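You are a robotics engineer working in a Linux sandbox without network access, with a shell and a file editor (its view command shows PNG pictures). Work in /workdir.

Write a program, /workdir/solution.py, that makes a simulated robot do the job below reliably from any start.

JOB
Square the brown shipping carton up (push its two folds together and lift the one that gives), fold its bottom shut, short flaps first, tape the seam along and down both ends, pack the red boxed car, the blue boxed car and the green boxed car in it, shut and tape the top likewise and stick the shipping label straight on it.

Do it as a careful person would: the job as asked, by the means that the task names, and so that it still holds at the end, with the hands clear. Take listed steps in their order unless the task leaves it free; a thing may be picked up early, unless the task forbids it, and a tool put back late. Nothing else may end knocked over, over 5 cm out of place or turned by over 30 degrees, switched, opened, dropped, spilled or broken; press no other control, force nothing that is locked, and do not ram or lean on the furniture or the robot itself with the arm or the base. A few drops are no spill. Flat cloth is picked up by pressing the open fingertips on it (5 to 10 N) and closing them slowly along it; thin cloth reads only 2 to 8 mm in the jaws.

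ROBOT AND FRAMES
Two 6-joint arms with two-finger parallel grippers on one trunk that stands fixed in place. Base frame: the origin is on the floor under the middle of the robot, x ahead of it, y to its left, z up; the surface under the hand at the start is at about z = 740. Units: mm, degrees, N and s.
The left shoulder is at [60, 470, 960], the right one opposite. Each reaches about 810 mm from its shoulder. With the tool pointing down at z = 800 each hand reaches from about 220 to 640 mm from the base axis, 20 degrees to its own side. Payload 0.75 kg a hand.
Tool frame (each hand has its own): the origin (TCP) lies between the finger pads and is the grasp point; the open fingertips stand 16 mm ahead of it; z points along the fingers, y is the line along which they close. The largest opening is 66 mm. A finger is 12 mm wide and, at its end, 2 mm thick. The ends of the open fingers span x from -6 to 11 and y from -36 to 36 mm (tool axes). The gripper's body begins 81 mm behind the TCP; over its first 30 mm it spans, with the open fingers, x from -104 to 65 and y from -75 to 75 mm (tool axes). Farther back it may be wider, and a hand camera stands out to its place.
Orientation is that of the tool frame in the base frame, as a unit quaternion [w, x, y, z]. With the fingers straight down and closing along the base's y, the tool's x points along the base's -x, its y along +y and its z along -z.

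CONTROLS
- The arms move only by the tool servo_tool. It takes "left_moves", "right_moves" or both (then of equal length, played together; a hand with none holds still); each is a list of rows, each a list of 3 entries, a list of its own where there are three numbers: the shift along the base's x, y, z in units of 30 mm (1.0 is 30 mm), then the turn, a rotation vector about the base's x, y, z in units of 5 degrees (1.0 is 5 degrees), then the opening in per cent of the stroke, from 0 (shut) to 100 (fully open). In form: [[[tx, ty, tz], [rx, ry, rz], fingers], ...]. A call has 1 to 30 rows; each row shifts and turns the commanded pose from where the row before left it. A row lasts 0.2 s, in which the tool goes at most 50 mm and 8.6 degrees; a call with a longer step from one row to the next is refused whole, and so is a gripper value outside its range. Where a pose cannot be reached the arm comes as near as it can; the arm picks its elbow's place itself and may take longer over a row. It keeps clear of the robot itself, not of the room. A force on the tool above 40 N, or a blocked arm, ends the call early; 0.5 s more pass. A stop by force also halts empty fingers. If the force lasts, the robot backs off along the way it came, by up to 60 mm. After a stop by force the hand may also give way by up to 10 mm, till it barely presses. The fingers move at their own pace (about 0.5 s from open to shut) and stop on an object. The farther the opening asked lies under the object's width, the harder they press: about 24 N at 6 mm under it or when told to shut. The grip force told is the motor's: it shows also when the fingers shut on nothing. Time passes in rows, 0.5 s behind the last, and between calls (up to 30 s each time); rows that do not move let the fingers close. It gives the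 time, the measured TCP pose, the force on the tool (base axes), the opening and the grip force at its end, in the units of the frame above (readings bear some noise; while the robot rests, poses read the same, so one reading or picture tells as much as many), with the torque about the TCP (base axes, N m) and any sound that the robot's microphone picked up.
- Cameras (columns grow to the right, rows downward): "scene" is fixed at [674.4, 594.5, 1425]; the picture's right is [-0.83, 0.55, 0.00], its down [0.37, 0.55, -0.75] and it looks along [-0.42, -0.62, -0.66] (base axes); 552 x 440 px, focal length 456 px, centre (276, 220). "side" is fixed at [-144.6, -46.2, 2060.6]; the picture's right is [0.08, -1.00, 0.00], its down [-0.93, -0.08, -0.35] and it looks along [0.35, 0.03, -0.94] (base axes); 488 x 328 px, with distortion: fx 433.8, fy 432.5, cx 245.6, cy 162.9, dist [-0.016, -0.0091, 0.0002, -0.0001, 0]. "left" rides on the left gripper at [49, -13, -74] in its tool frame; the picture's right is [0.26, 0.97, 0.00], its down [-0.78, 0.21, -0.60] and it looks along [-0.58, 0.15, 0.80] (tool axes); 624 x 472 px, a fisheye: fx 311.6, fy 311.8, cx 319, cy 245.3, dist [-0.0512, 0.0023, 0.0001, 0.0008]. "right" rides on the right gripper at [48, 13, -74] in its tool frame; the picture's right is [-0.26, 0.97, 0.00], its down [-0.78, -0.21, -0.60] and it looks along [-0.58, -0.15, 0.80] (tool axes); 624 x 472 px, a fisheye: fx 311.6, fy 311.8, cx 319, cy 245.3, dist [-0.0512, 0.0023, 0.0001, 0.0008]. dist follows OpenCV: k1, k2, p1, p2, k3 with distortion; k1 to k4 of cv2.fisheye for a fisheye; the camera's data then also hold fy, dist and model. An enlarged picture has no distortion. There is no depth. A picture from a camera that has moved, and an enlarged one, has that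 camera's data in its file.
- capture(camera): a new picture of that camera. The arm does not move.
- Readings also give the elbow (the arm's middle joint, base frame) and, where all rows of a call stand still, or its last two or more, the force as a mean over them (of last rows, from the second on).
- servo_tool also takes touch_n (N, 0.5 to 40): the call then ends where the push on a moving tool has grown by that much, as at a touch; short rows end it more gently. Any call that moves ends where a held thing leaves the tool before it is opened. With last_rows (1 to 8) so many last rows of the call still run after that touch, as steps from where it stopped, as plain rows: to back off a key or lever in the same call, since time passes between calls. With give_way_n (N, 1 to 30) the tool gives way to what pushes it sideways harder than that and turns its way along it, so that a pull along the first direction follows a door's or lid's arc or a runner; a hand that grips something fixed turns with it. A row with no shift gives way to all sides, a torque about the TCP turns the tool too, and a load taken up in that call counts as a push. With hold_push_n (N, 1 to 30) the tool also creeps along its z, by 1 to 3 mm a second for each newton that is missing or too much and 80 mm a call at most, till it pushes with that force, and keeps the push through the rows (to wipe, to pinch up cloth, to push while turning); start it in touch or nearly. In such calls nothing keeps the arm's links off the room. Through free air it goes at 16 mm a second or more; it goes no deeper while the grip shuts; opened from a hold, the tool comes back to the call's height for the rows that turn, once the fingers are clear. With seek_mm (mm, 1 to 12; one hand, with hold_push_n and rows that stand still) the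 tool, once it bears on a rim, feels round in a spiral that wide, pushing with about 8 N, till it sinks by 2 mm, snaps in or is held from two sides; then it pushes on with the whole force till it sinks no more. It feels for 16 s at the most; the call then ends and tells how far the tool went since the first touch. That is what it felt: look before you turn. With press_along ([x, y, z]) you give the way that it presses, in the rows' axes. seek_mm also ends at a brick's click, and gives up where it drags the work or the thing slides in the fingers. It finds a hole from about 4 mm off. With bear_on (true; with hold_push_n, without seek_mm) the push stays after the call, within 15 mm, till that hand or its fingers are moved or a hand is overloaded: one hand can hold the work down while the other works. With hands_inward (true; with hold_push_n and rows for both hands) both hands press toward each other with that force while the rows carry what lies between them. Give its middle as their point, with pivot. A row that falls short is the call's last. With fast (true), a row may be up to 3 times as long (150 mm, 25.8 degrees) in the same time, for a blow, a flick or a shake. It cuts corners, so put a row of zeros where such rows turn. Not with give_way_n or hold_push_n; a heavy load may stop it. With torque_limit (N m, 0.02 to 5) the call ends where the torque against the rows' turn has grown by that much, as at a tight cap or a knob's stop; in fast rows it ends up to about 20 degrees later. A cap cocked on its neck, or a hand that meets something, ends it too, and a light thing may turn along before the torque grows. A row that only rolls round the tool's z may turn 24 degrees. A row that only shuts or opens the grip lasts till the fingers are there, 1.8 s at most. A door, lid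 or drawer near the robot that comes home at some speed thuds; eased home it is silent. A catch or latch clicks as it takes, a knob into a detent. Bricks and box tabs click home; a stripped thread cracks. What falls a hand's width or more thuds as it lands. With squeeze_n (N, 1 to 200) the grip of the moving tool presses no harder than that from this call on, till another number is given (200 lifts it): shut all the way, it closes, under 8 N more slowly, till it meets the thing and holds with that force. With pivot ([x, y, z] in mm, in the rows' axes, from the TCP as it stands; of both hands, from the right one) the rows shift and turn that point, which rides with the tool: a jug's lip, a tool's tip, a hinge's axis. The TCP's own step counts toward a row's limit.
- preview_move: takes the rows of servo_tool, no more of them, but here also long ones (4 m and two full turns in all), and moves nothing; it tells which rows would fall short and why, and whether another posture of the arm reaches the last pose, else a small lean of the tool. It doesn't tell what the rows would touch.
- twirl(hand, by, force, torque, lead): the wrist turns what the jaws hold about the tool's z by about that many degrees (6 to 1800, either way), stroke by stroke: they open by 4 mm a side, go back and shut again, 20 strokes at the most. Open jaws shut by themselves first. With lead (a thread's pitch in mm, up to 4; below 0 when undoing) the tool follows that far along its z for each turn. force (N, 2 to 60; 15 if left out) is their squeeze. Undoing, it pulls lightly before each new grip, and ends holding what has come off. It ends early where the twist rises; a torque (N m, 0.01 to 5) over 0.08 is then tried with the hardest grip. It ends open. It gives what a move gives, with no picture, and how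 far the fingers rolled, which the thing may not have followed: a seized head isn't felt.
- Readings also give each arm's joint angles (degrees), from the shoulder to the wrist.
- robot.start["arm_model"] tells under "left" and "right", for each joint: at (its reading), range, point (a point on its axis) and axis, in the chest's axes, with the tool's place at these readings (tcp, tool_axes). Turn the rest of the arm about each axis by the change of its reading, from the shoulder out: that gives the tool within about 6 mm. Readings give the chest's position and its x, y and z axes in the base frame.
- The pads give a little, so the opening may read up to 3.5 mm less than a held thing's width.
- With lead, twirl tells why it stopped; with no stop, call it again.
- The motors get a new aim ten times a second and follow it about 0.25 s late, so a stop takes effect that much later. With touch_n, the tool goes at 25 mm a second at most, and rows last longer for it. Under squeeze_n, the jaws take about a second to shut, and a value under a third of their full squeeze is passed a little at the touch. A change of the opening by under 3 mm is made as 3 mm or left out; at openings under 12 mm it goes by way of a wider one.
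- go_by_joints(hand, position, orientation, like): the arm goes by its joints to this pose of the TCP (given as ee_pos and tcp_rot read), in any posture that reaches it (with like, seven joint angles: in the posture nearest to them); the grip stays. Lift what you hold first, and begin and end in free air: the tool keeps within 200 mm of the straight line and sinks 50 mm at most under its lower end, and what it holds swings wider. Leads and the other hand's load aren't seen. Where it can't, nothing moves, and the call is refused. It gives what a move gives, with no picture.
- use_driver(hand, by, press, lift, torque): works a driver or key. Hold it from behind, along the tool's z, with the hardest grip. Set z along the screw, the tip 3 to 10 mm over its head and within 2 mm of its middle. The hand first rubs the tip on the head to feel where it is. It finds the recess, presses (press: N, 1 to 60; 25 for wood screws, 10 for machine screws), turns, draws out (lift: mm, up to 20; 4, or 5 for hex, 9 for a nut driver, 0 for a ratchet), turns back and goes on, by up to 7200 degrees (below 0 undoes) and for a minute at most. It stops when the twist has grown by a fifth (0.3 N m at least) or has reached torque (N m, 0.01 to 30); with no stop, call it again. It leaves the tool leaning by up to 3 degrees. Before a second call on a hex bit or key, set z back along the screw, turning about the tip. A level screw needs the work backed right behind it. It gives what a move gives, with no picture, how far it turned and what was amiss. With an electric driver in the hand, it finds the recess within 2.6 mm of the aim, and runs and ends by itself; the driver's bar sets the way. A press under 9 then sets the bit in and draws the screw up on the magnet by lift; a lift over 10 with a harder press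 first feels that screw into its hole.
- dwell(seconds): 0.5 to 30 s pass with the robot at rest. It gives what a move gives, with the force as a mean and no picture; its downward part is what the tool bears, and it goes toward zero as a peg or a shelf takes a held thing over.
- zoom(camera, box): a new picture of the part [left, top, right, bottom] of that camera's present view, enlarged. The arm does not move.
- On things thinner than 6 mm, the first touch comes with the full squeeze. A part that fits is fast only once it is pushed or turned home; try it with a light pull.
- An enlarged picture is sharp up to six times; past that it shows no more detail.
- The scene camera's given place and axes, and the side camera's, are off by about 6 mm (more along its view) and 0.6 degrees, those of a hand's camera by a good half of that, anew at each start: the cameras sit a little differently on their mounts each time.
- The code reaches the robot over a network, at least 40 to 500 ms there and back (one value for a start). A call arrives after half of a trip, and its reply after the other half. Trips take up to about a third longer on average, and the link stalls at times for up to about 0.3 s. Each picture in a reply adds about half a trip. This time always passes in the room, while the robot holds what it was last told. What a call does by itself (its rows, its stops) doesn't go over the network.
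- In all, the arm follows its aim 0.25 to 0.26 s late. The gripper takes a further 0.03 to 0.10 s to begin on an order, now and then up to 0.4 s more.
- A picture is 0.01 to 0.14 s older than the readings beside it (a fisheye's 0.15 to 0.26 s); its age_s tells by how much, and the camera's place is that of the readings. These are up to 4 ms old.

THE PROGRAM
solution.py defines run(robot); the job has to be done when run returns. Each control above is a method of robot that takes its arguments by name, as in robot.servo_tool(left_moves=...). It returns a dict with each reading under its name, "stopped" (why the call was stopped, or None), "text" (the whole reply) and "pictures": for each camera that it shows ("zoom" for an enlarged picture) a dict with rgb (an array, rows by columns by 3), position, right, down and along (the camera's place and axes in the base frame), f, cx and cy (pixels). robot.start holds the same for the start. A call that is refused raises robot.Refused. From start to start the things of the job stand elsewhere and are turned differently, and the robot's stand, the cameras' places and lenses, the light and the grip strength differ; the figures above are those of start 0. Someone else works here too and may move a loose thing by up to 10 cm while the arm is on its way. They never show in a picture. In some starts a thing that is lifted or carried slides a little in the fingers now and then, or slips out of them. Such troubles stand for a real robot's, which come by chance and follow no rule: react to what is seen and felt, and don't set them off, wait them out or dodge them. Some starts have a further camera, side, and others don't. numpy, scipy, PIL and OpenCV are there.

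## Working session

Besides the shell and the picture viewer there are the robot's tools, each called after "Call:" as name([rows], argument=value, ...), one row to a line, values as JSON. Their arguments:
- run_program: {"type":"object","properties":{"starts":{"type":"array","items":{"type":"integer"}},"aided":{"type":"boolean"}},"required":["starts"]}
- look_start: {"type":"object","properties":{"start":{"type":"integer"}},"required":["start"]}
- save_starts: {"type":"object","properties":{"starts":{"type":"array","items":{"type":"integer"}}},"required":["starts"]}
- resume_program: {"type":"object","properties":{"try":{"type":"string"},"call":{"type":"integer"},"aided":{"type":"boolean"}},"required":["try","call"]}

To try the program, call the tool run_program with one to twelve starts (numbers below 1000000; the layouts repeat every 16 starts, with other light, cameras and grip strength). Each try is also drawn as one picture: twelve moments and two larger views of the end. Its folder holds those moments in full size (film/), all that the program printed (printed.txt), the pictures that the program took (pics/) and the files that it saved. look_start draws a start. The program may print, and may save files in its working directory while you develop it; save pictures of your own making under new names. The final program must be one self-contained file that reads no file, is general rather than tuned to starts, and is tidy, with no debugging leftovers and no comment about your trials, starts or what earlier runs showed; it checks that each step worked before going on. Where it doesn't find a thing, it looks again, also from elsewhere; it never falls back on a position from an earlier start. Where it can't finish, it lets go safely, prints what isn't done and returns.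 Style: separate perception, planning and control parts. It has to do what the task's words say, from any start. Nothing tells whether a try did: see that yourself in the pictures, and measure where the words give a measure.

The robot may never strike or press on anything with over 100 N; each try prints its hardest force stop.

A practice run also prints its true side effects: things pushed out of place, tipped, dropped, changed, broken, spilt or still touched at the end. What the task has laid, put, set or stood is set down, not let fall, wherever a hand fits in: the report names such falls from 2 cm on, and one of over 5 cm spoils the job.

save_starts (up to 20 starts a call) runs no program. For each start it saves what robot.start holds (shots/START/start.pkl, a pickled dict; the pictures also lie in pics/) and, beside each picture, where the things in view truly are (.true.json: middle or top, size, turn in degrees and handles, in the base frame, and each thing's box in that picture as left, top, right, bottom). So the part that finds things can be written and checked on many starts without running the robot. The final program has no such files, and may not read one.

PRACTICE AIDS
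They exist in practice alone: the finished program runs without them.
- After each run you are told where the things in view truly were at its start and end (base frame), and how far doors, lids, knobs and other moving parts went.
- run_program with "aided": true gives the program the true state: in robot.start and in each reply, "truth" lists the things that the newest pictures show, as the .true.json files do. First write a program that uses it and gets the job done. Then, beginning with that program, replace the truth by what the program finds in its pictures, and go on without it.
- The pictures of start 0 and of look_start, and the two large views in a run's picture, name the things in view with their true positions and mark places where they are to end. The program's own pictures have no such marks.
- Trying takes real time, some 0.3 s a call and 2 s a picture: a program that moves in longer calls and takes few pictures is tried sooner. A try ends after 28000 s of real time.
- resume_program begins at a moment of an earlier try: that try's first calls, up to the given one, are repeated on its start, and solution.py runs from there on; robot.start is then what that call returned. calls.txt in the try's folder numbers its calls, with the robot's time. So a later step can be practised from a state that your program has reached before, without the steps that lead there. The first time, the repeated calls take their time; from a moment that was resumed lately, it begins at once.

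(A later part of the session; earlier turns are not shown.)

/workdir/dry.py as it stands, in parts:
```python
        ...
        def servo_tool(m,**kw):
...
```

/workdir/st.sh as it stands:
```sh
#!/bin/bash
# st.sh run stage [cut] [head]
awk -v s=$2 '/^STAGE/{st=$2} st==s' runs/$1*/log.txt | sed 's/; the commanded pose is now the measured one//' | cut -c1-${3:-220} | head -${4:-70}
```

```bash
cd /workdir && cat src/dev.py | head -190
```

```text
# ---------------------------------------------------------------- dev helpers
import pickle, time, sys, os, traceback
from PIL import Image
np.set_printoptions(precision=1, suppress=True, linewidth=220)
_log=None
def log(*a):
    global _log
    if _log is None: _log=open('log.txt','w')
    print(*a,file=_log,flush=True)
def short(n): return n.replace('brown shipping ','').replace('carton ','')
def iv(v): return '('+','.join(str(int(round(x))) for x in v)+')'
class Spy:
    def __init__(s,robot): s._r=robot; s.start=robot.start; s.Refused=robot.Refused; s.n=0; s.truth={}; s.fresh={}; s.clock=0; s.take(robot.start)
    def take(s,r):
        if 'truth' in r and r.get('pictures'): s.fresh={short(t['name']):t for t in r['truth']}; s.truth.update(s.fresh)
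        s.clock=r.get('clock',s.clock); s.force={k:r.get(k+'_finger_force',0) for k in SIDES}
    def __getattr__(s,k):
        f=getattr(s._r,k)
        def g(**kw):
            r=f(**kw); s.n+=1; s.take(r)
            for q in SIDES:
                F=r.get(q+'_ft_force')
                if F is not None and k=='servo_tool' and np.linalg.norm(F)>33: log('    peak',s.n,q,iv(F),[x.name for x in traceback.extract_stack() if x.name in dir(Job)][-1:])
            snd=[l for l in r['text'].split('\n') if l and not l.startswith(('stops so far','left_','right_','clock','chest','left joints allow','right joints allow','stopped'))] if k!='capture' else []
            if r.get('stopped') or snd: log('    !',s.n,k,r.get('stopped') or '',str(snd)[:200])
            return r
        return g
def _enc(v):
    if isinstance(v,Pose): return ('POSE',v.p,v.R)
    if isinstance(v,Box): return ('BOX',v.frame.p,v.frame.R,v.half*2)
    if isinstance(v,ArmErrors): return ('ERR',v.side,v.values)
    if isinstance(v,Grip): return ('GRIP',*map(_enc,v))
    if isinstance(v,Carton): return ('CARTON',_enc(v.rim),v.depth,v.flaps,v.skew)
    if isinstance(v,dict): return {k:_enc(x) for k,x in v.items()}
    if isinstance(v,list): return [_enc(x) for x in v]
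    return v
def _dec(v):
    if isinstance(v,tuple) and v and isinstance(v[0],str):
        if v[0]=='POSE': return Pose(*v[1:])
        if v[0]=='BOX': return Box(Pose(*v[1:3]),v[3])
        if v[0]=='ERR': return ArmErrors(*v[1:])
        if v[0]=='GRIP': return Grip(*map(_dec,v[1:]))
        if v[0]=='CARTON': return Carton(_dec(v[1]),*v[2:])
    if isinstance(v,dict): return {k:_dec(x) for k,x in v.items()}
    if isinstance(v,list): return [_dec(x) for x in v]
    return v
def dump_view(v,name,**extra):
    d=_enc({k:x for k,x in v.__dict__.items() if k in('pose','f','c','fisheye','dist','size','camera','joints','mount','table_tint')}); d['png']=cv2.imencode('.png',v.rgb)[1]; d['hid']=np.packbits(v.hidden); d['extra']=_enc(extra)
    pickle.dump(d,open(name+'.view','wb'))
def read_view(path):
    d=pickle.load(open(path,'rb')); v=View.__new__(View); v.rgb=cv2.imdecode(d.pop('png'),1); h=d.pop('hid'); v.hidden=np.unpackbits(h)[:v.rgb.shape[0]*v.rgb.shape[1]].reshape(v.rgb.shape[:2])>0
    v.tint=v.table_tint=None; v.ballots={}; v.__dict__.update(_dec(d)); v.name=os.path.basename(path)[:-5]; return v
def tpose(t): return Pose(t['centre'],rot_z(t['yaw']))
def tgun(t):
    c,h=vec(*t['centre']),vec(*t['handles'][0]); R=rot_z(t['yaw']); return Pose((c+h)/2-R@vec(-47,8.5,29),R)
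def tight(rig,side,pose,without=()):
    room=rig.room(side,without); out=[]
    for q in rig.arms[side].errors.solutions(pose):
        g=room.gaps(q); n=room.names+['arm']; out.append(f"{iv(q)} m{joint_margin(q):.0f} "+' '.join(f'{n[k]}:{g[k]:.0f}' for k in np.argsort(g)[:3]))
    log('tight',side,' | '.join(out))
def wrapf(owner,name,after=None,before=None):
    f=owner[name] if isinstance(owner,dict) else getattr(owner,name)
    def g(*a,**k):
        c=before and before(*a,**k); r=f(*a,**k); after and after(r,*a,**k); return r
    owner.__setitem__(name,g) if isinstance(owner,dict) else setattr(owner,name,g)
SHOT=[0]; CAMS=['scene']; HALF=230
def shoot(rig,p,half=None):
    for cam in CAMS:
        pic=rig.robot.capture(camera=cam)['pictures'][cam]; v=View(pic); im=v.rgb
        if cam not in SIDES:
            c=v.pixels(vec(*p)); h=(half or HALF)*v.f[0]/np.linalg.norm(vec(*p)-v.pose.p)
            b=[int(max(0,c[0]-h)),int(max(0,c[1]-h)),int(min(v.size[0],c[0]+h)),int(min(v.size[1],c[1]+h))]; im=cv2.resize(im[b[1]:b[3],b[0]:b[2]],None,fx=2,fy=2,interpolation=cv2.INTER_CUBIC)
        Image.fromarray(im).save(f'f{SHOT[0]:02d}{cam}.png')
    SHOT[0]+=1
def angle(rig):
    rig.robot.capture(camera='scene'); T=rig.robot.fresh
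    return '[t%.0f a%.0f f%s]'%(rig.robot.clock,next((T[k]['now'] if k!='back wall' else 180-T[k]['now'] for k in('left wall','right wall','back wall') if k in T),-1),T.get('back bottom flap',{}).get('now'))
def probe(rig):
    rig.robot.capture(camera='scene'); T=rig.robot.fresh; c=lambda k:J.gauge.at(vec(*T[k]['centre']))
    ax=[];off=[]; mid=(rig.left.tip+rig.right.tip)/2; hy=rig.left.pose.y
    for w in ('front','back','left','right'):
        P={k:c(n) for k,n in ((-1,w+' bottom flap'),(0,w+' wall'),(1,w+' top flap')) if n in T}; ks=sorted(P); d=90 if w in('front','back') else 86.2
        if len(ks)>1: a=unit(P[ks[-1]]-P[ks[0]]); ax.append(a); off.append([(r.tip-P[ks[0]])@a+ks[0]*d for r in (rig.left,rig.right)])
    if not ax: return '[?]'
    a=unit(np.mean(ax,0)); lw=next((T[k]['now'] if k!='back wall' else 180-T[k]['now'] for k in('left wall','right wall','back wall') if k in T),-1)
    return '[t%.0f a%.0f y%.0f,%.0f tip%.0f tw%.0f]'%(rig.robot.clock,lw,*np.mean(off,0),np.degrees(np.arcsin(-a[2])),np.degrees(np.arccos(min(1,abs(a@hy)))))
J=None; DRY=False
Room.names=property(lambda r:list(r.boxes))
def instrument():
    G=globals()
    def init(s,*a):
        Exception.__init__(s,*a); st=traceback.extract_stack()[:-1]; log('  TROUBLE',J.rig.robot.n,*a,'@',' '.join(f'{f.name}:{f.lineno}' for f in st[-6:] if f.name not in('g','dev_run')))
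    Trouble.__init__=init
    def looked(v,rig,cam):
        v.name=f'v{rig.robot.n:04d}{cam}'; w=J.watch
        dump_view(v,v.name,truth=rig.robot.fresh,carton=w.carton,places=w.places,arms={s:a.pose for s,a in rig.arms.items()},held=J.held)
    DRY or wrapf(Rig,'look',looked)
    perform=Rig.perform
    def perf(rig,steps,lag=30.):
        out=[]
        try:
            for s in steps:
                try: perform(rig,[s],lag)
                finally:
                    out.append('/'.join(iv(rig.arms[k].lag()) for k in s.hands))
                    if G.get('PROBE') and G['PROBE'](sys._getframe(1).f_code.co_name,len(steps)): out[-1]+=probe(rig)
                    if G.get('FILM') and G['FILM'](sys._getframe(1).f_code.co_name,len(steps)): shoot(rig,np.mean([rig.arms[k].tip for k in s.hands],axis=0))
        finally: DRY or log('   do',sys._getframe(1).f_code.co_name,sys._getframe(1).f_lineno,f'#{rig.robot.n}',' '.join(out))
    Rig.perform=perf
    wrapf(Rig,'grip',lambda r,rig,side,o: log('   grip',side,o,r,'%.1fN'%rig.robot.force[side]))
    def chosen(r,options,rate,*a,**k):
        if any(f.name=='choose' for f in traceback.extract_stack()) or G.get('INNER'): return
        who=sys._getframe(2).f_code.co_name
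        if who in('best_pinch','best_drag','best_grip','best_home','best_standing') and r[1]>8: return
        log('  chose',who,desc(r[0]),'%.0f'%r[1])
        if r[1]<5:
            G['INNER']=1
            for o in ([r[0]] if r[0] is not None else [o for o,c in sorted(options,key=lambda p:p[1])[:2]]):
                v=[]
                for x in rate(o):
                    v.append('%.0f'%x)
                    if x<-99: break
                log('  rated',who,desc(o),' '.join(v))
            G['INNER']=0
    wrapf(G,'choose',chosen)
    def explain(rig,steps,grips,without=('carton',),pace=1):
        for side,grip in grips.items():
            hand=rig.arms[side].hand(grip); P=track(steps,side); q,sc=rig.best_posture(side,P,without,hand)
            if q is not None and sc<5:
                room=rig.room(side,without,hand,True); P=[a.toward(b,x) for a,b in zip(P,P[1:]+P[-1:]) for x in (0,.25,.5,.75)]; w=[]
                for i,q in enumerate(room.follow(P,q) or []): g=room.gaps(q)[:-1]; w.append(min((g.min(),room.names[g.argmin()]),(2*joint_margin(q),'joint'),(q[2]-20,'elbow'),(2*abs(q[4])-10,'wrist'))+(i/4,iv(q)))
                log('  tight',[f.name for f in traceback.extract_stack() if f.name in dir(Job) and f.name not in('at_carton','achieve','attempt')][-1],side,'%.0f'%sc,'%.0f %s step%.1f %s'%min(w) if w else '')
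    wrapf(Rig,'begin',before=explain)
    if DRY: return
    def mid(r,w):
        if sys._getframe(2).f_code.co_name=='square_up': J.rig.dwell(0.5); log('  CK call',J.rig.robot.n); pickle.dump((J.rig.robot.n,state(J)),open(f'stage2_{J.rig.robot.n}.pkl','wb'))
    wrapf(Watch,'see_carton',mid)
    nm=lambda views:','.join(getattr(v,'name','?')[1:6] for v in views[:5])
    def shadow(stuff,frame):
        T=J.rig.robot.fresh; k={'red':'red boxed car','blue':'blue boxed car','green':'green boxed car','tape':'red tape gun','dark':'shipping label','paper':'shipping label'}.get(stuff)
        if k not in T or 'centre' not in T[k]: return ''
        t=J.gauge@(tgun(T[k]) if stuff=='tape' else tpose(T[k])); return f"err{iv(frame.p-t.p)} {wrap(yaw_of(frame.x)-yaw_of(t.x),180):.0f} tilt{T[k].get('tilt')}"
    def fitted(r,views,shape,frame,*a):
        who=sys._getframe(2).f_code.co_name
        if who!='fit_carton': log('  fit',who,shape[0].stuff,nm(views),desc(r.frame),'d',np.round(r.values,1),'a%.2f'%r.agreement,shadow(shape[0].stuff,r.frame))
    wrapf(G,'fit_on_table',fitted); wrapf(G,'fit_held',fitted)
    def cfit(r,views,e):
        T=J.rig.robot.truth; s=' '.join(''.join(w[0] for w in k.split())+'=%g'%t['now'] for k,t in sorted(T.items()) if 'now' in t and abs(t['now'])>0.9 and k not in ('back wall','right wall'))
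        if 'inside' in T: t=J.gauge@Pose(T['inside']['top'],rot_z(T['inside']['yaw'])); s+=f" err{iv((r[0].rim.p-t.p)[:2])} {wrap(yaw_of(r[0].rim.x)-yaw_of(t.x),180):.0f}"
        log('  carton',nm(views),desc(r[0].rim),'d',iv(r[0].rim.p-e.rim.p),iv(r[0].flaps),'skew%.0f a%.2f'%(r[0].skew,r[1]),'|',s)
    wrapf(G,'fit_carton',cfit); wrapf(G,'fit_tube',cfit)
    wrapf(G,'mean_vote',lambda r,views,stuff,pts: log('  vote',sys._getframe(2).f_code.co_name,stuff,nm(views),'%.2f'%r))
    wrapf(Job,'run_tape',lambda r,*a: log('  heard',r))
    wrapf(G,'calibrate_arms',lambda r,shots,*a: len(shots)>7 and log('  calib',len(shots),iv(r[2]),desc(r[0])))
    wrapf(G,'spot',lambda r,views,shape,*a: log('  spot',shape[0].stuff,desc(r)))
def desc(o):
    if isinstance(o,Pose): return f'{iv(o.p)}{yaw_of(o.x):.0f}'
    if isinstance(o,Grip): return 'G'+iv(o.at.p)+iv(o.at.z*10)
    if isinstance(o,(tuple,list)): return '['+' '.join(map(desc,o))+']'
    return str(o)
def state(job):
    w=job.watch; r=job.rig
    return _enc(dict(arms={k:a.__dict__ for k,a in r.arms.items()},things=r.things,tints=r.table_tints,truth=r.robot.truth,watch={k:v for k,v in w.__dict__.items() if k not in('rig','views')},job={k:v for k,v in job.__dict__.items() if k not in('rig','watch')}))
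def dev_run(robot,first=0,last=99,ck=None,after=None):
    global J
    robot=Spy(robot); instrument()
    if ck:
        import glob; C=[pickle.load(open(f,'rb')) for c in ck.split(',') for f in glob.glob(f'/workdir/runs/{c}*/stage{first}.pkl')+glob.glob(f'/workdir/runs/{c}*/stage{first}_*.pkl')]
        n,d=min(C,key=lambda c:sum(np.abs(c[1]['arms'][s]['reading'][1]-robot.start[s+'_ee_pos']).sum() for s in SIDES)); d=_dec(d); robot.start=dict(robot.start,pictures={}); robot.n=n
    job=J=Job(robot); job.gauge=Pose()
    if ck:
        for s,a in d['arms'].items(): job.rig.arms[s].__dict__.update(a)
        job.rig.things=d['things']; job.rig.table_tints=d['tints']; robot.truth={**d['truth'],**robot.truth}; job.watch.__dict__.update(d['watch']); job.__dict__.update(d['job']); job.rig.note(robot.start)
        if job.watch.carton is None: job.watch.know(lying_tube(job.watch.flat,FLAT_ANGLE))
        if first>2: job.watch.square=True
    for k,(name,stage) in list(enumerate(job.stages()))[first:last+1]:
        log('STAGE',k,name,'call',robot.n,'clock',robot.clock,'cpu %.0f'%time.process_time())
        try: stage()
        except (Trouble,robot.Refused) as e: log('GAVE UP',repr(e)); return job
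        if k==0 and 'carton' in robot.truth and not DRY:
            c=robot.truth['carton']; fl=lowest_wall(job.watch.carton); job.gauge=fl@Pose(c['centre'][:2]+[740],rot_z(c['yaw'])).inv(); log('  gauge',iv(fl.p-c['centre']),'%.1f'%yaw_of(job.gauge.x))
        job.rig.dwell(0.5); pickle.dump((robot.n,state(job)),open(f'stage{k+1}.pkl','wb'))
    log('END call',robot.n,'clock',robot.clock,'cpu %.0f'%time.process_time()); after and after(job)
    return job
```

```bash
cd /workdir && ./st.sh 122_start84 12 260 60; echo; ./st.sh 122_start82 12 260 45
```

```text
STAGE 12 taping the top call 661 clock 1600.3 cpu 248
  fit stayed tape 0664r (403,-334,740)-30 d [ 2.8  0.6 -0.2] a0.63 err(7,0,0) 1 tilt0
   do reach_for 2206 #665 (2,-1,2)
   do reach_for 2208 #667 (1,2,3)
   grip right 0 22.0 33.2N
   do lift 2219 #671 (3,0,6)
  fit carton_stayed card 0673l (381,-33,848)-32 d [ 2.6 -2.2 -0.3] a0.83 
   do run_tape 2583 #674 (2,-1,0)
  chose best_slopes [115 27] 12
  fit in_hand tape 0680l,0681r (576,-128,951)159 d [ 1.5  2.6 -4.  -0.2] a0.57 err(30,13,-13) -0 tilt86
  chose best_slopes [115 27] 12
   do roll 2588 #683 (0,0,5) (0,-1,-1)
    ! 686 servo_tool  ['heard: rip, snap, rip']
   do roll 2588 #686 (2,0,7) (13,-9,4)
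    ! 687 servo_tool  ['heard: snap, rip']
    ! 688 servo_tool  ['heard: rip']
   do roll 2588 #688 (15,-10,5) (15,-11,2)
   do roll 2588 #690 (8,-9,0) (5,-6,4)
  fit in_hand tape 0691r (552,-103,958)151 d [ 3.3 -0.7 -0.9  1.7] a0.65 err(30,6,-15) 3 tilt90
    ! 695 servo_tool  ['heard: rip']
    ! 696 servo_tool  ['heard: rip, rip']
   do roll 2588 #697 (5,-7,3) (6,-9,2) (8,-10,4) (5,-10,1) (1,-4,1) (1,-4,1)
   do run_tape 2606 #698 (-1,1,3)
    ! 703 servo_tool  ['heard: rip, rip, rip']
    ! 704 servo_tool  ['heard: rip, rip, rip']
   do roll 2588 #704 (3,-2,1) (3,2,4)
   do run_tape 2609 #705 (1,2,-2)
   do run_tape 2611 #709 (1,-5,0)
    ! 710 servo_tool  ['heard: rip']
    ! 711 servo_tool  ['heard: rip']
   do roll 2588 #714 (5,3,5) (15,-5,10) (13,-4,10) (11,-2,11) (11,-3,12)
    ! 716 servo_tool  ['heard: rip']
   do roll 2588 #716 (5,0,11) (-4,6,7)
    ! 717 servo_tool  ['heard: rip']
    ! 718 servo_tool  ['heard: rip']
   do roll 2588 #718 (-8,3,3) (-8,4,3)
    ! 722 servo_tool  ['heard: snap']
   do roll 2588 #722 (6,-3,9) (4,0,9) (3,-2,9) (4,0,8)
   do run_tape 2615 #723 (1,0,1)
  heard False
   do set_down 2229 #728 (2,-2,-1)
   do set_down 2237 #730 (3,-1,3)
  carton 0732l,0734r (375,-24,848)-31 d (-3,7,0) (90,93,80,91) skew-1 a0.75 | bbf=90 btf=90.3 fbf=90 ftf=90.2 lbf=89.7 ltf=90 lw=89.9 rbf=89.7 rtf=90 err(0,2) 0
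  vote taped tape 0732l,0734r 0.71
  vote taped tape 0736l 0.95
  vote taped tape 0738r 0.95
  fit stayed tape 0743r (402,-333,740)-30 d [1.9 1.8 0.1] a0.65 err(6,0,0) 1 tilt0
   do reach_for 2206 #744 (-1,2,0)
   do reach_for 2208 #746 (1,0,2)
   grip right 0 21.8 33.2N
   do lift 2219 #750 (3,1,5)
  fit carton_stayed card 0753l (379,-27,848)-31 d [ 3.2 -3.5  0.3] a0.85 
   do run_tape 2583 #754 (2,-1,0)
  chose best_slopes [115 27] 10
  fit in_hand tape 0760l,0761r (574,-119,951)161 d [ 1.2  3.1 -4.2  0.8] a0.60 err(31,13,-14) 1 tilt86
  chose best_slopes [115 27] 12
    ! 762 servo_tool stopped in row 2 (right hand): the force on the tool passed its limit at 40 N (the readings are from after the stop) []
  TROUBLE 762 stopped in row 2 (right hand): the force on the tool passed its limit at 40 N (the readings are from after the stop) @ tape:2532 run_tape:2597 roll:2588 perf:2956 perform:1718
   do roll 2588 #762 (0,0,0)
   do set_down 2229 #773 (1,1,-1)

STAGE 12 taping the top call 626 clock 1366.6 cpu 267
  fit stayed tape 0630r (401,-333,740)-30 d [1.4 1.7 0. ] a0.77 err(10,-1,0) 1 tilt0
   do reach_for 2206 #631 (1,1,-1)
   do reach_for 2208 #633 (2,0,3)
   grip right 0 21.8 33.3N
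   do lift 2219 #638 (4,2,5)
  fit carton_stayed card 0643l (383,-11,848)-31 d [ 2.2 -1.3  0.7] a0.82 
   do run_tape 2583 #644 (3,-4,0)
  chose best_slopes [108 32] 12
  fit in_hand tape 0650l,0651r (570,-96,959)160 d [ 1.5  1.5 -2.9  1.2] a0.66 err(42,12,-15) -1 tilt87
  chose best_slopes [108 27] 12
   do roll 2588 #653 (0,-1,2) (0,-2,-1)
    ! 658 servo_tool  ['heard: rip']
   do roll 2588 #658 (1,1,1) (15,-10,-1)
    ! 659 servo_tool  ['heard: rip']
    ! 660 servo_tool  ['heard: rip']
   do roll 2588 #660 (14,-11,1) (13,-12,2)
   do roll 2588 #662 (7,-8,-2) (3,-5,3)
  fit in_hand tape 0663r (545,-74,969)148 d [ 2.6 -0.  -0.1  1.5] a0.71 err(40,5,-15) -3 tilt89
    ! 667 servo_tool  ['heard: rip']
    ! 668 servo_tool  ['heard: rip']
   do roll 2588 #669 (3,-8,1) (5,-11,2) (7,-12,2) (4,-11,-1) (0,-6,-1) (0,-6,-1)
   do run_tape 2606 #670 (0,1,-2)
    ! 675 servo_tool  ['heard: rip, rip, rip']
    ! 676 servo_tool  ['heard: rip, rip']
   do roll 2588 #676 (0,-4,1) (0,0,4)
    ! 677 servo_tool  ['heard: rip']
   do run_tape 2609 #677 (1,2,-3)
   do run_tape 2611 #681 (1,-4,0)
    ! 682 servo_tool  ['heard: rip']
    ! 683 servo_tool  ['heard: rip']
   do roll 2588 #686 (4,-1,5) (16,-8,10) (12,-7,8) (11,-6,13) (11,-6,13)
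    ! 687 servo_tool stopped in row 4 (right hand): the force on the tool passed its limit at 40 N (the readings are from after the stop) []
  TROUBLE 687 stopped in row 4 (right hand): the force on the tool passed its limit at 40 N (the readings are from after the stop) @ run_tape:2613 roll_on_wall:2592 roll:2588 perf:2956 perform:1718
   do roll 2588 #687 (0,0,0)
    ! 689 servo_tool  ['heard: snap']
   grip left 25.0 25.1 0.1N
    ! 693 servo_tool stopped in row 4 (right hand): the force on the tool passed its limit at 40 N (the readings are from after the stop) []
  TROUBLE 693 the right arm was stopped on its way: stopped in row 4 (right hand): the force on the tool passed its limit at 40 N (the readings are from after the stop) @ attempt:2131 lay_gun_down:2508 set_down:2225 begin:1776 go:1804
   do set_down 2229 #699 (0,1,-1)
   do set_down 2237 #701 (0,1,0)
  carton 0704l,0706r (374,-5,848)-29 d (-7,4,0) (90,90,80,90) skew0 a0.75 | bbf=90 btf=90.3 fbf=90 ftf=90.2 lbf=89.7 ltf=90 lw=90 rbf=89.7 rtf=90 err(2,1) 2
  vote taped tape 0704l,0706r 0.97
  vote taped tape 0708l -0.95
  fit stayed tape 0713r (404,-336,740)-30 d [ 4.4 -0.9  0.2] a0.74 err(11,-1,0) 1 tilt0
```

```bash
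cd /workdir && ls runs/122_start84 | grep -v "\.view" | head -40; sed -n 758,766p runs/122_start84/calls.txt | cut -c1-400; echo; sed -n 684,696p runs/122_start82/calls.txt | cut -c1-400; cat src/f_space.py
```

```text
calls.txt
film
film.png
log.txt
pics
printed.txt
solution.py
stage1.pkl
stage10.pkl
stage11.pkl
stage12.pkl
stage13.pkl
stage14.pkl
stage15.pkl
stage2.pkl
stage2_106.pkl
stage2_142.pkl
stage2_179.pkl
stage2_202.pkl
stage2_229.pkl
stage3.pkl
stage4.pkl
stage5.pkl
stage6.pkl
stage7.pkl
stage8.pkl
stage9.pkl
758 1826.4 s servo_tool
759 1827.6 s servo_tool
760 1827.9 s capture
761 1828.5 s capture
762 1831.2 s servo_tool
763 1832.5 s servo_tool
764 1835.5 s servo_tool
765 1836.8 s servo_tool
766 1838.9 s servo_tool

684 1468.2 s servo_tool
685 1471.5 s servo_tool
686 1473.5 s servo_tool
687 1474.7 s servo_tool
688 1475.7 s servo_tool
689 1478.3 s servo_tool
690 1479.7 s servo_tool
691 1480.6 s servo_tool
692 1482.5 s servo_tool
693 1484.0 s servo_tool
694 1485.0 s servo_tool
695 1486.8 s servo_tool
696 1492.7 s servo_tool


# ---------------------------------------------------------------- planning: room and routes

class Box:
    """A block about the origin of a frame."""

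    def __init__(self, frame, size):
        self.frame, self.half = frame, np.asarray(size, float) / 2

    @classmethod
    def between(cls, frame, low, high):
        return cls(frame @ Pose(np.add(low, high) / 2), np.subtract(high, low))

    def balls(self, spacing=22.0):
        """Balls (x, y, z, radius) that fill the block."""
        radius = min(self.half.min(), spacing * 0.7)
        axes = [np.linspace(-h, h, int(np.ceil(2 * h / spacing)) + 1) for h in self.half - radius]
        points = self.frame.at(np.stack(np.meshgrid(*axes), -1).reshape(-1, 3))
        return np.column_stack([points, np.full(len(points), radius)])


FIXTURES = {"table": Box.between(Pose(), (150, -1500, 600), (1500, 1500, TABLE)),
            "robot": Box.between(Pose(), (-400, -700, 700), (178, 700, 848)),
            "table left": Box.between(Pose(), (150, 620, 700), (1500, 1500, TABLE + 60)),
            "table right": Box.between(Pose(), (150, -1500, 700), (1500, -560, TABLE + 60))}


def hand_balls(side, opening):
    """Balls (x, y, z, radius) that make up a hand, in its tool's frame."""
    finger = [(0, 1.2, 15.5, 1.5), (7, 1.2, 15.5, 1.5), (-1, 3, 8, 3.3), (7, 3, 8, 3.3), (-4, 6, -3, 6), (7, 6, -3, 6),
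              (-7, 10, -17, 9), (7, 10, -17, 9), (-10, 15, -34, 12), (9, 15, -34, 12), (-15, 18, -56, 13),
              (16, 18, -56, 13)]
    balls = [(x, s * (opening / 2 + y), z, r) for x, y, z, r in finger for s in (-1, 1)]
    balls += [(x, y, -86, 18) for x in (-15, 8) for y in np.linspace(-60, 60, 7)]
    balls += [(-52, 0, -110, 20), (-72, 0, -100, 24), (-84, 0, -108, 24), (-91, 0, -124, 24),
              (28, 10 * SIDE[side], -84, 10), (48.5, 13 * SIDE[side], -74, 14)]
    return np.array(balls + [(0, 0, z, 35) for z in (-120, -147, -174, -198)], float)


def placed(pose, balls):
    return np.column_stack([pose.at(balls[:, :3]), balls[:, 3]])


def arm_balls(side, joints, errors, hand):
    """Balls that make up an arm with its hand, in the base frame."""
    elbow, wrist, tool = arm_chain(side, joints + errors.zeros)
    links = np.concatenate([np.linspace(wrist, elbow, 9)[1:], np.linspace(elbow, shoulder(side), 6)[1:3]])
    return np.concatenate([placed(tool, hand), np.column_stack([links, np.full(len(links), 36.0)])])


class Room:
    """What one arm has to keep clear of: blocks, and the balls of the other arm."""

    def __init__(self, side, errors, hand, boxes, balls=None):
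        self.side, self.errors, self.hand, self.boxes, self.balls = side, errors, hand, boxes, balls
        self.axes = np.array([box.frame.R for box in boxes.values()])
        self.middles = np.array([box.frame.p for box in boxes.values()])[:, None]
        self.halves = np.array([box.half for box in boxes.values()])[:, None]

    def block_gaps(self, balls):
        beyond = np.abs((balls[:, :3] - self.middles) @ self.axes) - self.halves
        outside = np.sqrt((np.maximum(beyond, 0) ** 2).sum(-1)) + np.minimum(beyond.max(-1), 0)
        return (outside - balls[:, 3]).min(1)

    def gaps(self, joints):
        """The least distance to each block and, last, to the other arm."""
        own, other = arm_balls(self.side, joints, self.errors, self.hand), np.inf
        if self.balls is not None:
            other = (cdist(own[:, :3], self.balls[:, :3]) - own[:, 3:] - self.balls[:, 3]).min()
        return np.append(self.block_gaps(own), other)

    def follow(self, poses, joints):
        """The postures along a row of tool poses; None where a joint's end or the straight wrist is met."""
        postures = []
        for pose in poses:
            following = self.errors.joints(pose, joints)
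            if (following is None or joint_margin(following) < 3 or following[2] < 22 or abs(following[4]) < WRIST_BENT
                    or np.abs(following - joints).max() > 45):
                return None
            postures.append(following)
            joints = following
        return postures

    def best_posture(self, poses, present):
        """The posture at the first of these poses from which the arm follows them best, and the room it then has."""
        poses = [a.toward(b, share) for a, b in zip(poses, poses[1:] + poses[-1:])
                 for share in np.arange(0, 1, 1 / np.ceil(max(np.divide(a.gap(b), (40, 15))) + 1e-6))]
        best = (None, -np.inf)
        for first in self.errors.solutions(poses[0]):
            postures = self.follow(poses, first)
            if postures:
                score = min(min(self.gaps(q).min(), 2 * joint_margin(q), q[2] - 20, 2 * abs(q[4]) - 10, 30)
                            for q in postures)
                score -= np.abs(first - present).sum() / 200 + 10 * (first[4] < 0)
                best = max(best, (first, score), key=lambda pair: pair[1])
        return best

    def route(self, start, goal, margin=28.0):
        """Postures that lead from start to goal, as far from all things as margin or the two ends; else None."""
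        ends = [(q, self.gaps(q)) for q in (start, goal)]
        reach = vec(9, 9, 7, 4, 4.5, 2.5)

        def free(q):
            needed = np.min([np.maximum(gaps - 1.5, -8) + 0.2 * max(0, np.linalg.norm((q - end) * reach) - 25)
                             for end, gaps in ends], axis=0)
            return q[2] > 21 and (self.gaps(q) >= np.minimum(margin, needed)).all()

        def joined(a, b):
            count = int(np.linalg.norm((b - a) * reach) / 20) + 2
            shares = np.linspace(0, 1, count)[1:]
            return all(free(a + share * (b - a)) for share in np.append(shares[count // 2::4], shares))

        return [goal] if joined(start, goal) else self.shortened(self.searched(start, goal, joined, reach), joined)

    def exits(self, joints):
        """Postures straight above and behind the tool."""
        tool = self.errors.tool(joints)
        found = [self.errors.joints(tool.shifted(way * mm), joints)
                 for mm in (60, 130) for way in (EZ, -tool.z, unit(EZ - tool.z))]
        return [q for q in found if q is not None and joint_margin(q) > 2 and q[4] * joints[4] > 0]

    def searched(self, start, goal, joined, reach):
        """Grow a tree of postures from either end till they meet."""
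        trees = [[[end]] + [[end, q] for q in self.exits(end) if joined(end, q)] for end in (start, goal)]
        for out, home in product(*trees):
            if joined(out[-1], home[-1]):
                return out + home[::-1]
        chance = np.random.default_rng(1)
        low = np.maximum(np.minimum(start, goal) - vec(35, 45, 45, 60, 50, 50), JOINT_LOW + vec(3, 3, 22, 3, 3, 3))
        high = np.minimum(np.maximum(start, goal) + vec(20, 15, 30, 60, 50, 50), JOINT_HIGH - vec(3, 3, 20, 3, 3, 3))

        def nearest(tree, q):
            return tree[int(np.linalg.norm((np.array([branch[-1] for branch in tree]) - q) * reach, axis=1).argmin())]

        for attempt in range(1500):
            grown, other = trees[attempt % 2], trees[1 - attempt % 2]
            toward = chance.uniform(low, high)
            branch = nearest(grown, toward)
            step = toward - branch[-1]
            q = branch[-1] + step * min(1, chance.uniform(40, 260) / np.linalg.norm(step * reach))
            if joined(branch[-1], q):
                grown.append(branch + [q])
                meeting = nearest(other, q)
                if joined(q, meeting[-1]):
                    return (grown[-1] + meeting[::-1])[::-1 if attempt % 2 else 1]
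        return None

    @staticmethod
    def shortened(path, joined):
        if path is None:
            return None
        at, kept = 0, []
        while at < len(path) - 1:
            at = next((k for k in range(len(path) - 1, at + 1, -1) if joined(path[at], path[k])), at + 1)
            kept.append(path[at])
        return kept
```

```bash
cd /workdir && cat mk.sh && cat > /tmp/p.py <<'E'
def run(robot):
    np.set_printoptions(precision=1, suppress=True, linewidth=200)
    def show(tag,r): print(tag, np.array(r['right_ee_pos']), np.array(r['right_joint angles']), 'F',np.array(r['right_ft_force']), 'M',np.array(r['right_moment']), r.get('stopped') and 'STOP')
    show('start',robot.start)
    g=0
    for name,sh,tn in [('z+',[0,0,.3],[0,0,0]),('z-',[0,0,-.3],[0,0,0]),('x-',[-.3,0,0],[0,0,0]),('x+',[.3,0,0],[0,0,0]),('y+',[0,.3,0],[0,0,0]),('y-',[0,-.3,0],[0,0,0]),('ry',[0,0,0],[.3,.5,0]),('ry-',[0,0,0],[-.3,-.5,0])]:
        for k in range(2):
            show(name,robot.servo_tool(right_moves=[[sh,tn,g]]))
E
./mk.sh /tmp/p.py; sed -n 1,247p src/a_geom.py
```

```text
#!/bin/bash
cat src/[a-z]_*.py src/dev.py "$@" > solution.py && python3 -m py_compile solution.py
from collections import namedtuple
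from copy import copy
from functools import partial
from itertools import product

import numpy as np
import cv2
from scipy.spatial.transform import Rotation
from scipy.optimize import least_squares, minimize
from scipy.spatial.distance import cdist
from scipy import ndimage

# ---------------------------------------------------------------- geometry

EX, EY, EZ = np.eye(3)


def vec(*values):
    return np.array(values, float)


def lattice(*axes):
    return np.array(list(product(*axes)), float)


def unit(v):
    v = np.asarray(v, float)
    return v / np.linalg.norm(v)


def turn(axis, degrees):
    return Rotation.from_rotvec(unit(axis) * np.radians(degrees)).as_matrix()


def from_rotvec(degrees):
    return Rotation.from_rotvec(np.radians(degrees)).as_matrix()


def to_rotvec(R):
    return np.degrees(Rotation.from_matrix(R).as_rotvec())


def from_quat(q):
    return Rotation.from_quat([q[1], q[2], q[3], q[0]]).as_matrix()


def to_quat(R):
    x, y, z, w = Rotation.from_matrix(R).as_quat()
    return [float(w), float(x), float(y), float(z)]


def wrap(degrees, period=360.0):
    return (degrees + period / 2) % period - period / 2


def heading(degrees):
    a = np.radians(degrees)
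    return vec(np.cos(a), np.sin(a), 0.0)


def yaw_of(v):
    return float(np.degrees(np.arctan2(v[1], v[0])))


def axes_zy(z, y):
    """Tool axes with the fingers along z, closing as nearly as possible along y."""
    z = unit(z)
    x = unit(np.cross(y, z))
    return np.column_stack([x, np.cross(z, x), z])


def axes_zx(z, x):
    """Tool axes with the fingers along z and the camera side as nearly as possible along x."""
    return axes_zy(z, np.cross(z, x))


class Pose:
    """A rigid frame: origin p (mm) and axes R."""

    def __init__(self, p=(0, 0, 0), R=None):
        self.p = np.array(p, float)
        self.R = np.eye(3) if R is None else np.array(R, float)

    def __matmul__(self, other):
        return Pose(self.p + self.R @ other.p, self.R @ other.R)

    def inv(self):
        return Pose(-self.R.T @ self.p, self.R.T)

    def at(self, *local):
        """Base coordinates of a point, or of an array of points, given in this frame."""
        local = np.asarray(local[0] if len(local) == 1 else local, float)
        return local @ self.R.T + self.p

    def local(self, points):
        return (np.asarray(points, float) - self.p) @ self.R

    def shifted(self, *by):
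        return Pose(self.p + np.asarray(by[0] if len(by) == 1 else by, float), self.R)

    def advanced(self, mm):
        return self.shifted(self.z * mm)

    def turned(self, axis, degrees, about=None):
        about = self.p if about is None else np.asarray(about, float)
        R = turn(axis, degrees)
        return Pose(about + R @ (self.p - about), R @ self.R)

    def toward(self, other, share):
        return Pose(self.p + share * (other.p - self.p),
                    from_rotvec(share * to_rotvec(other.R @ self.R.T)) @ self.R)

    def gap(self, other):
        """Distance (mm) and angle (degrees) to another pose."""
        return (float(np.linalg.norm(other.p - self.p)),
                float(np.linalg.norm(to_rotvec(other.R @ self.R.T))))

    x = property(lambda self: self.R[:, 0])
    y = property(lambda self: self.R[:, 1])
    z = property(lambda self: self.R[:, 2])


# ---------------------------------------------------------------- arm kinematics

SIDES = ("left", "right")
SIDE = {"left": -1.0, "right": 1.0}
UPPER_ARM, UPPER_BEND, FOREARM, HAND = 305.9, 11.31, 300.0, 199.7
WRIST_BENT = 9.0
JOINT_LOW = vec(-175, -104, 2, -175, -105, -175)
JOINT_HIGH = vec(175, 70, 178, 175, 126, 175)


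def shoulder(side):
    return vec(60, -470 * SIDE[side], 960)


def rot_y(degrees):
    c, s = np.cos(np.radians(degrees)), np.sin(np.radians(degrees))
    return np.array([[c, 0, s], [0, 1, 0], [-s, 0, c]])


def rot_z(degrees):
    c, s = np.cos(np.radians(degrees)), np.sin(np.radians(degrees))
    return np.array([[c, -s, 0], [s, c, 0], [0, 0, 1]])


def arm_chain(side, q):
    """Elbow, wrist and tool pose for six joint angles."""
    s = SIDE[side]
    base = rot_z(s * q[0])
    elbow = shoulder(side) + base @ rot_y(q[1] + UPPER_BEND)[:, 2] * UPPER_ARM
    fore = base @ rot_y(q[1] + q[2])
    wrist = elbow + fore[:, 2] * FOREARM
    R = fore @ rot_z(s * q[3]) @ rot_y(q[4]) @ rot_z(s * q[5])
    return elbow, wrist, Pose(wrist + R[:, 2] * HAND, R)


def arm_solutions(side, pose):
    """Both wrist postures that give a tool pose, joint limits aside; none beyond the reach."""
    s = SIDE[side]
    w = pose.p - pose.z * HAND - shoulder(side)
    reach = np.linalg.norm(w)
    cos_bend = (reach ** 2 - UPPER_ARM ** 2 - FOREARM ** 2) / (2 * UPPER_ARM * FOREARM)
    if abs(cos_bend) >= 1:
        return []
    bend = np.arccos(cos_bend)
    lean = np.arctan2(np.hypot(w[0], w[1]), w[2]) - np.arctan2(
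        FOREARM * np.sin(bend), UPPER_ARM + FOREARM * np.cos(bend))
    q0, q1, q2 = yaw_of(w), np.degrees(lean) - UPPER_BEND, np.degrees(bend) + UPPER_BEND
    M = (rot_z(q0) @ rot_y(q1 + q2)).T @ pose.R
    q4 = np.degrees(np.arccos(np.clip(M[2, 2], -1, 1)))
    q3 = np.degrees(np.arctan2(M[1, 2], M[0, 2]))
    q5 = np.degrees(np.arctan2(M[2, 1], -M[2, 0]))
    return [vec(s * q0, q1, q2, s * q3, q4, s * q5),
            vec(s * q0, q1, q2, wrap(s * q3 + 180), -q4, wrap(s * q5 + 180))]


def joint_axes(side, q):
    """Each joint's axis and a point on it; also the tool's pose."""
    elbow, wrist, tool = arm_chain(side, q)
    s, root = SIDE[side], shoulder(side)
    base = rot_z(s * q[0])
    fore = base @ rot_y(q[1] + q[2])
    axes = np.array([s * EZ, base[:, 1], base[:, 1], s * fore[:, 2], fore @ rot_z(s * q[3])[:, 1], s * tool.z])
    return axes, np.array([root, root, elbow, wrist, wrist, wrist]), tool


def levers(side, q, point):
    """Torque on each joint (N m) for each newton along x, y and z at a point of the tool."""
    axes, pivots, tool = joint_axes(side, q)
    return np.cross(axes, tool.at(point) - pivots) / 1000


def own_weight(side, q):
    """What the arm's weight puts on each joint (N m)."""
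    axes, pivots, tool = joint_axes(side, q)
    root, elbow, wrist = pivots[1:4]
    masses = [(0.8, root + 0.7 * (elbow - root), 1), (0.75, elbow + 0.6 * (wrist - elbow), 2),
              (0.75, tool.at(-8, 0, -115), 5)]
    return sum(np.cross(axes, centre - pivots)[:, 2] * -9.81 * kg * (np.arange(6) <= last)
               for kg, centre, last in masses) / 1000


def joint_margin(q):
    return float(min((q - JOINT_LOW).min(), (JOINT_HIGH - q).min()))


def nearest_joints(side, pose, joints):
    solutions = arm_solutions(side, pose)
    if not solutions:
        return None
    return min(solutions, key=lambda q: np.abs(wrap(q - joints)).sum())


def nudge(values):
    """A small rigid motion from three shifts (mm) and three turns (degrees)."""
    return Pose(values[:3], from_rotvec(values[3:6]))


class ArmErrors:
    """How an arm truly differs from its readings: joint zeros, camera mount and foot."""

    SPREAD = vec(1.5, .5, .5, 2, 3, 2.5, 3, 3, 3, .35, .35, .35, 3, 3, 2, .25, .25)

    def __init__(self, side, values=None):
        self.side = side
        self.values = np.zeros(len(self.SPREAD)) if values is None else np.array(values)
        self.zeros = self.values[:6]
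        self.mount = nudge(self.values[6:12])
        foot = Pose(shoulder(side))
        self.foot = foot @ nudge(np.append(self.values[12:], 0.0)) @ foot.inv()

    def tool(self, joints):
        """The true tool pose at these joint readings."""
        return self.foot @ arm_chain(self.side, joints + self.zeros)[2]

    def camera(self, view):
        """The true pose of the hand's camera when it took a picture."""
        return self.tool(view.joints) @ view.mount @ self.mount

    def solutions(self, pose):
        """The joint readings at which the tool truly has this pose."""
        return [wrap(q - self.zeros) for q in arm_solutions(self.side, self.foot.inv() @ pose)]

    def joints(self, pose, near):
        solutions = self.solutions(pose)
        return min(solutions, key=lambda q: np.abs(wrap(q - near)).sum()) if solutions else None
```

Call:
resume_program(try="runs/122_start84", call=762, aided=true)

```text
start 84: the program ran to its end; ended at 1848 s after 16 calls; force stops 1, the hardest at 40 N; side effects: ship carton back top is still touched; ship gun is still touched; picture: runs/123_start84/film.png
truly, at the start (base frame, mm): brown shipping carton middle [396.0, 104.0, 742.0], turned -105.0 degrees; red boxed car middle [308.0, 383.0, 761.0], turned -74.0 degrees; brown shipping carton inside top [351.0, 116.0, 816.0], turned -105.0 degrees; blue boxed car middle [395.0, 399.0, 761.0], turned -92.0 degrees; green boxed car middle [531.0, 328.0, 761.0], turned -60.0 degrees; shipping label middle [584.0, -281.0, 815.0], turned -66.0 degrees; brown shipping carton back wall middle [358.0, -36.0, 751.0], turned to 178.0 degrees (shut 90.0, open 0.0); brown shipping carton back bottom flap middle [271.0, -12.0, 751.0],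 turned to 0.0 degrees (shut 90.0, open 0.0); brown shipping carton back top flap middle [445.0, -60.0, 751.0], turned to 0.0 degrees (shut 90.0, open 0.0); brown shipping carton left wall middle [404.0, 130.0, 748.0], turned to 2.0 degrees (shut 90.0, open 0.0); brown shipping carton front bottom flap middle [309.0, 127.0, 742.0], turned to 0.0 degrees (shut 90.0, open 0.0); brown shipping carton front top flap middle [483.0, 80.0, 742.0], turned to 0.0 degrees (shut 90.0, open 0.0); brown shipping carton left bottom flap middle [321.0, 153.0, 748.0], turned to 0.0 degrees (shut 90.0, open 0.0); brown shipping carton left top flap middle [487.0, 107.0, 748.0], turned to 0.0 degrees (shut 90.0, open 0.0); red tape gun middle [405.0, -314.0, 769.0], turned -72.0 degrees; label feeder middle [608.0, -270.0, 777.0], turned -66.0 degrees
truly, at the end (base frame, mm): brown shipping carton middle [344.0, -96.0, 795.0], turned 149.0 degrees; red boxed car middle [441.0, -62.0, 769.0], turned 55.0 degrees; brown shipping carton inside top [382.0, -32.0, 748.0], turned 149.0 degrees; blue boxed car middle [321.0, 0.0, 769.0], turned -117.0 degrees; green boxed car middle [380.0, -32.0, 765.0], turned -120.0 degrees; shipping label middle [584.0, -281.0, 815.0], turned -66.0 degrees; red tape gun middle [582.0, -151.0, 904.0], turned 159.0 degrees; brown shipping carton back top flap middle [401.0, 0.0, 848.0], turned to 90.2 degrees (shut 90.0, open 0.0); brown shipping carton front top flap middle [363.0, -64.0, 848.0], turned to 90.3 degrees (shut 90.0, open 0.0); brown shipping carton right wall middle [295.0, 21.0, 795.0], turned to 90.0 degrees (shut 90.0, open 0.0); brown shipping carton back wall middle [420.0, 32.0, 795.0], turned to 90.0 degrees (shut 90.0, open 0.0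); brown shipping carton left top flap middle [438.0, -65.0, 844.0], turned to 89.9 degrees (shut 90.0, open 0.0); brown shipping carton back bottom flap middle [401.0, 0.0, 742.0], turned to 90.0 degrees (shut 90.0, open 0.0); brown shipping carton front bottom flap middle [363.0, -64.0, 742.0], turned to 90.0 degrees (shut 90.0, open 0.0); brown shipping carton left bottom flap middle [438.0, -65.0, 745.0], turned to 89.7 degrees (shut 90.0, open 0.0); brown shipping carton left wall middle [469.0, -84.0, 795.0], turned to 90.0 degrees (shut 90.0, open 0.0)
truly, parts that move: brown shipping carton back wall turns from 90 (shut) to 0 (open) degrees: 178 at the start, 45 to 178 on the way, 90 at the end; brown shipping carton back bottom flap turns from 90 (shut) to 0 (open) degrees: 0 at the start, -2.4 to 90.4 on the way, 90 at the end; brown shipping carton back top flap turns from 90 (shut) to 0 (open) degrees: 0 at the start, -45.8 to 90.3 on the way, 90.2 at the end; brown shipping carton left wall turns from 90 (shut) to 0 (open) degrees: 2 at the start, 2 to 135 on the way, 90 at the end; brown shipping carton front bottom flap turns from 90 (shut) to 0 (open) degrees: 0 at the start, 0 to 90.3 on the way, 90 at the end; brown shipping carton front top flap turns from 90 (shut) to 0 (open) degrees: 0 at the start, -44.9 to 90.3 on the way, 90.3 at the end; brown shipping carton left bottom flap turns from 90 (shut) to 0 (open) degrees: 0 at the start, -11.4 to 133.7 on the way, 89.7 at the end; brown shipping carton left top flap turns from 90 (shut) to 0 (open) degrees: 0 at the start, 0 to 133.3 on the way, 89.9 at the end
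start [ 587.5 -136.8  965.9] [ 21.7  43.    0.   51.5  38.5  67.1 -35.7] F [-11.9  -4.3  -4.5] M [ 0.2 -0.2 -0.1] STOP
z+ [ 587.2 -137.1  972.5] [ 21.7  42.9   0.   50.2  38.1  68.4 -34.8] F [-15.2  -5.9  -7.7] M [ 0.2 -0.2 -0.1] None
z+ [ 587.4 -136.9  981.6] [ 21.7  42.9   0.   48.6  37.7  69.7 -33.7] F [-17.9  -7.7  -7.8] M [ 0.2 -0.2 -0.1] None
z- [ 589.4 -136.8  980.5] [ 21.7  42.9   0.   48.8  37.7  69.  -34.3] F [2.5 0.5 0.7] M [-0.1  0.1  0.1] None
z- [ 588.9 -137.1  969.8] [ 21.7  43.    0.   50.6  38.   67.6 -35.5] F [2.2 0.4 0.6] M [-0.2  0.   0.1] None
x- [ 580.2 -136.6  945.9] [ 22.1  43.    0.   54.7  38.4  65.8 -36.4] F [25.6  9.9 -6. ] M [-0.2  0.   0.1] None
x- [ 571.5 -137.4  949.7] [ 22.4  40.5   0.   58.7  38.8  64.2 -37.5] F [22.4  8.4 -5. ] M [-0.2  0.   0.1] None
x+ [ 575.1 -134.7  966.1] [ 22.3  40.3   0.   56.2  38.9  65.5 -36.9] F [-16.5  -5.7  -6.4] M [ 0.2 -0.2 -0.1] None
x+ [ 584.7 -135.1  966.6] [ 21.9  42.6   0.   52.1  38.5  67.  -36. ] F [-18.8  -7.4  -6. ] M [ 0.2 -0.2 -0.1] None
y+ [ 586.3 -128.3  966.6] [ 22.6  43.7   0.   50.1  38.   67.2 -34.6] F [-19.9  -7.5  -6. ] M [ 0.2 -0.3 -0.2] None
y+ [ 585.9 -118.7  966.2] [ 23.5  44.8   0.   48.   37.5  67.4 -33.2] F [-20.1  -8.7  -7.3] M [ 0.2 -0.2 -0.2] None
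y- [ 587.8 -126.2  959.1] [ 22.8  44.9   0.   49.   37.5  67.5 -34.2] F [14.1  5.3 -2. ] M [-0.1  0.   0.1] None
y- [ 587.5 -134.3  949.5] [ 22.   44.9   0.   50.5  37.9  67.5 -35.3] F [23.3  9.2 -3.3] M [-0.2  0.   0.2] None
ry [ 585.2 -135.6  956.4] [ 21.4  44.8   0.   50.1  39.9  69.3 -35. ] F [-8.7 -3.3 -7.8] M [-0.1 -0.3 -0.1] None
ry [ 585.9 -136.4  966.6] [ 20.8  45.4   0.   47.7  41.5  71.7 -33.7] F [-20.3  -7.3  -7.1] M [-0.1 -0.3 -0.1] None
ry- [ 589.5 -137.1  961. ] [ 20.9  45.6   0.   48.2  40.5  70.2 -34.3] F [14.5  5.2 -2.4] M [0.1 0.1 0.1] None
ry- [ 588.4 -136.6  947.7] [ 21.6  45.1   0.   50.8  38.7  67.5 -35.8] F [25.7  9.1 -3.6] M [0.1 0.1 0.1] None
```

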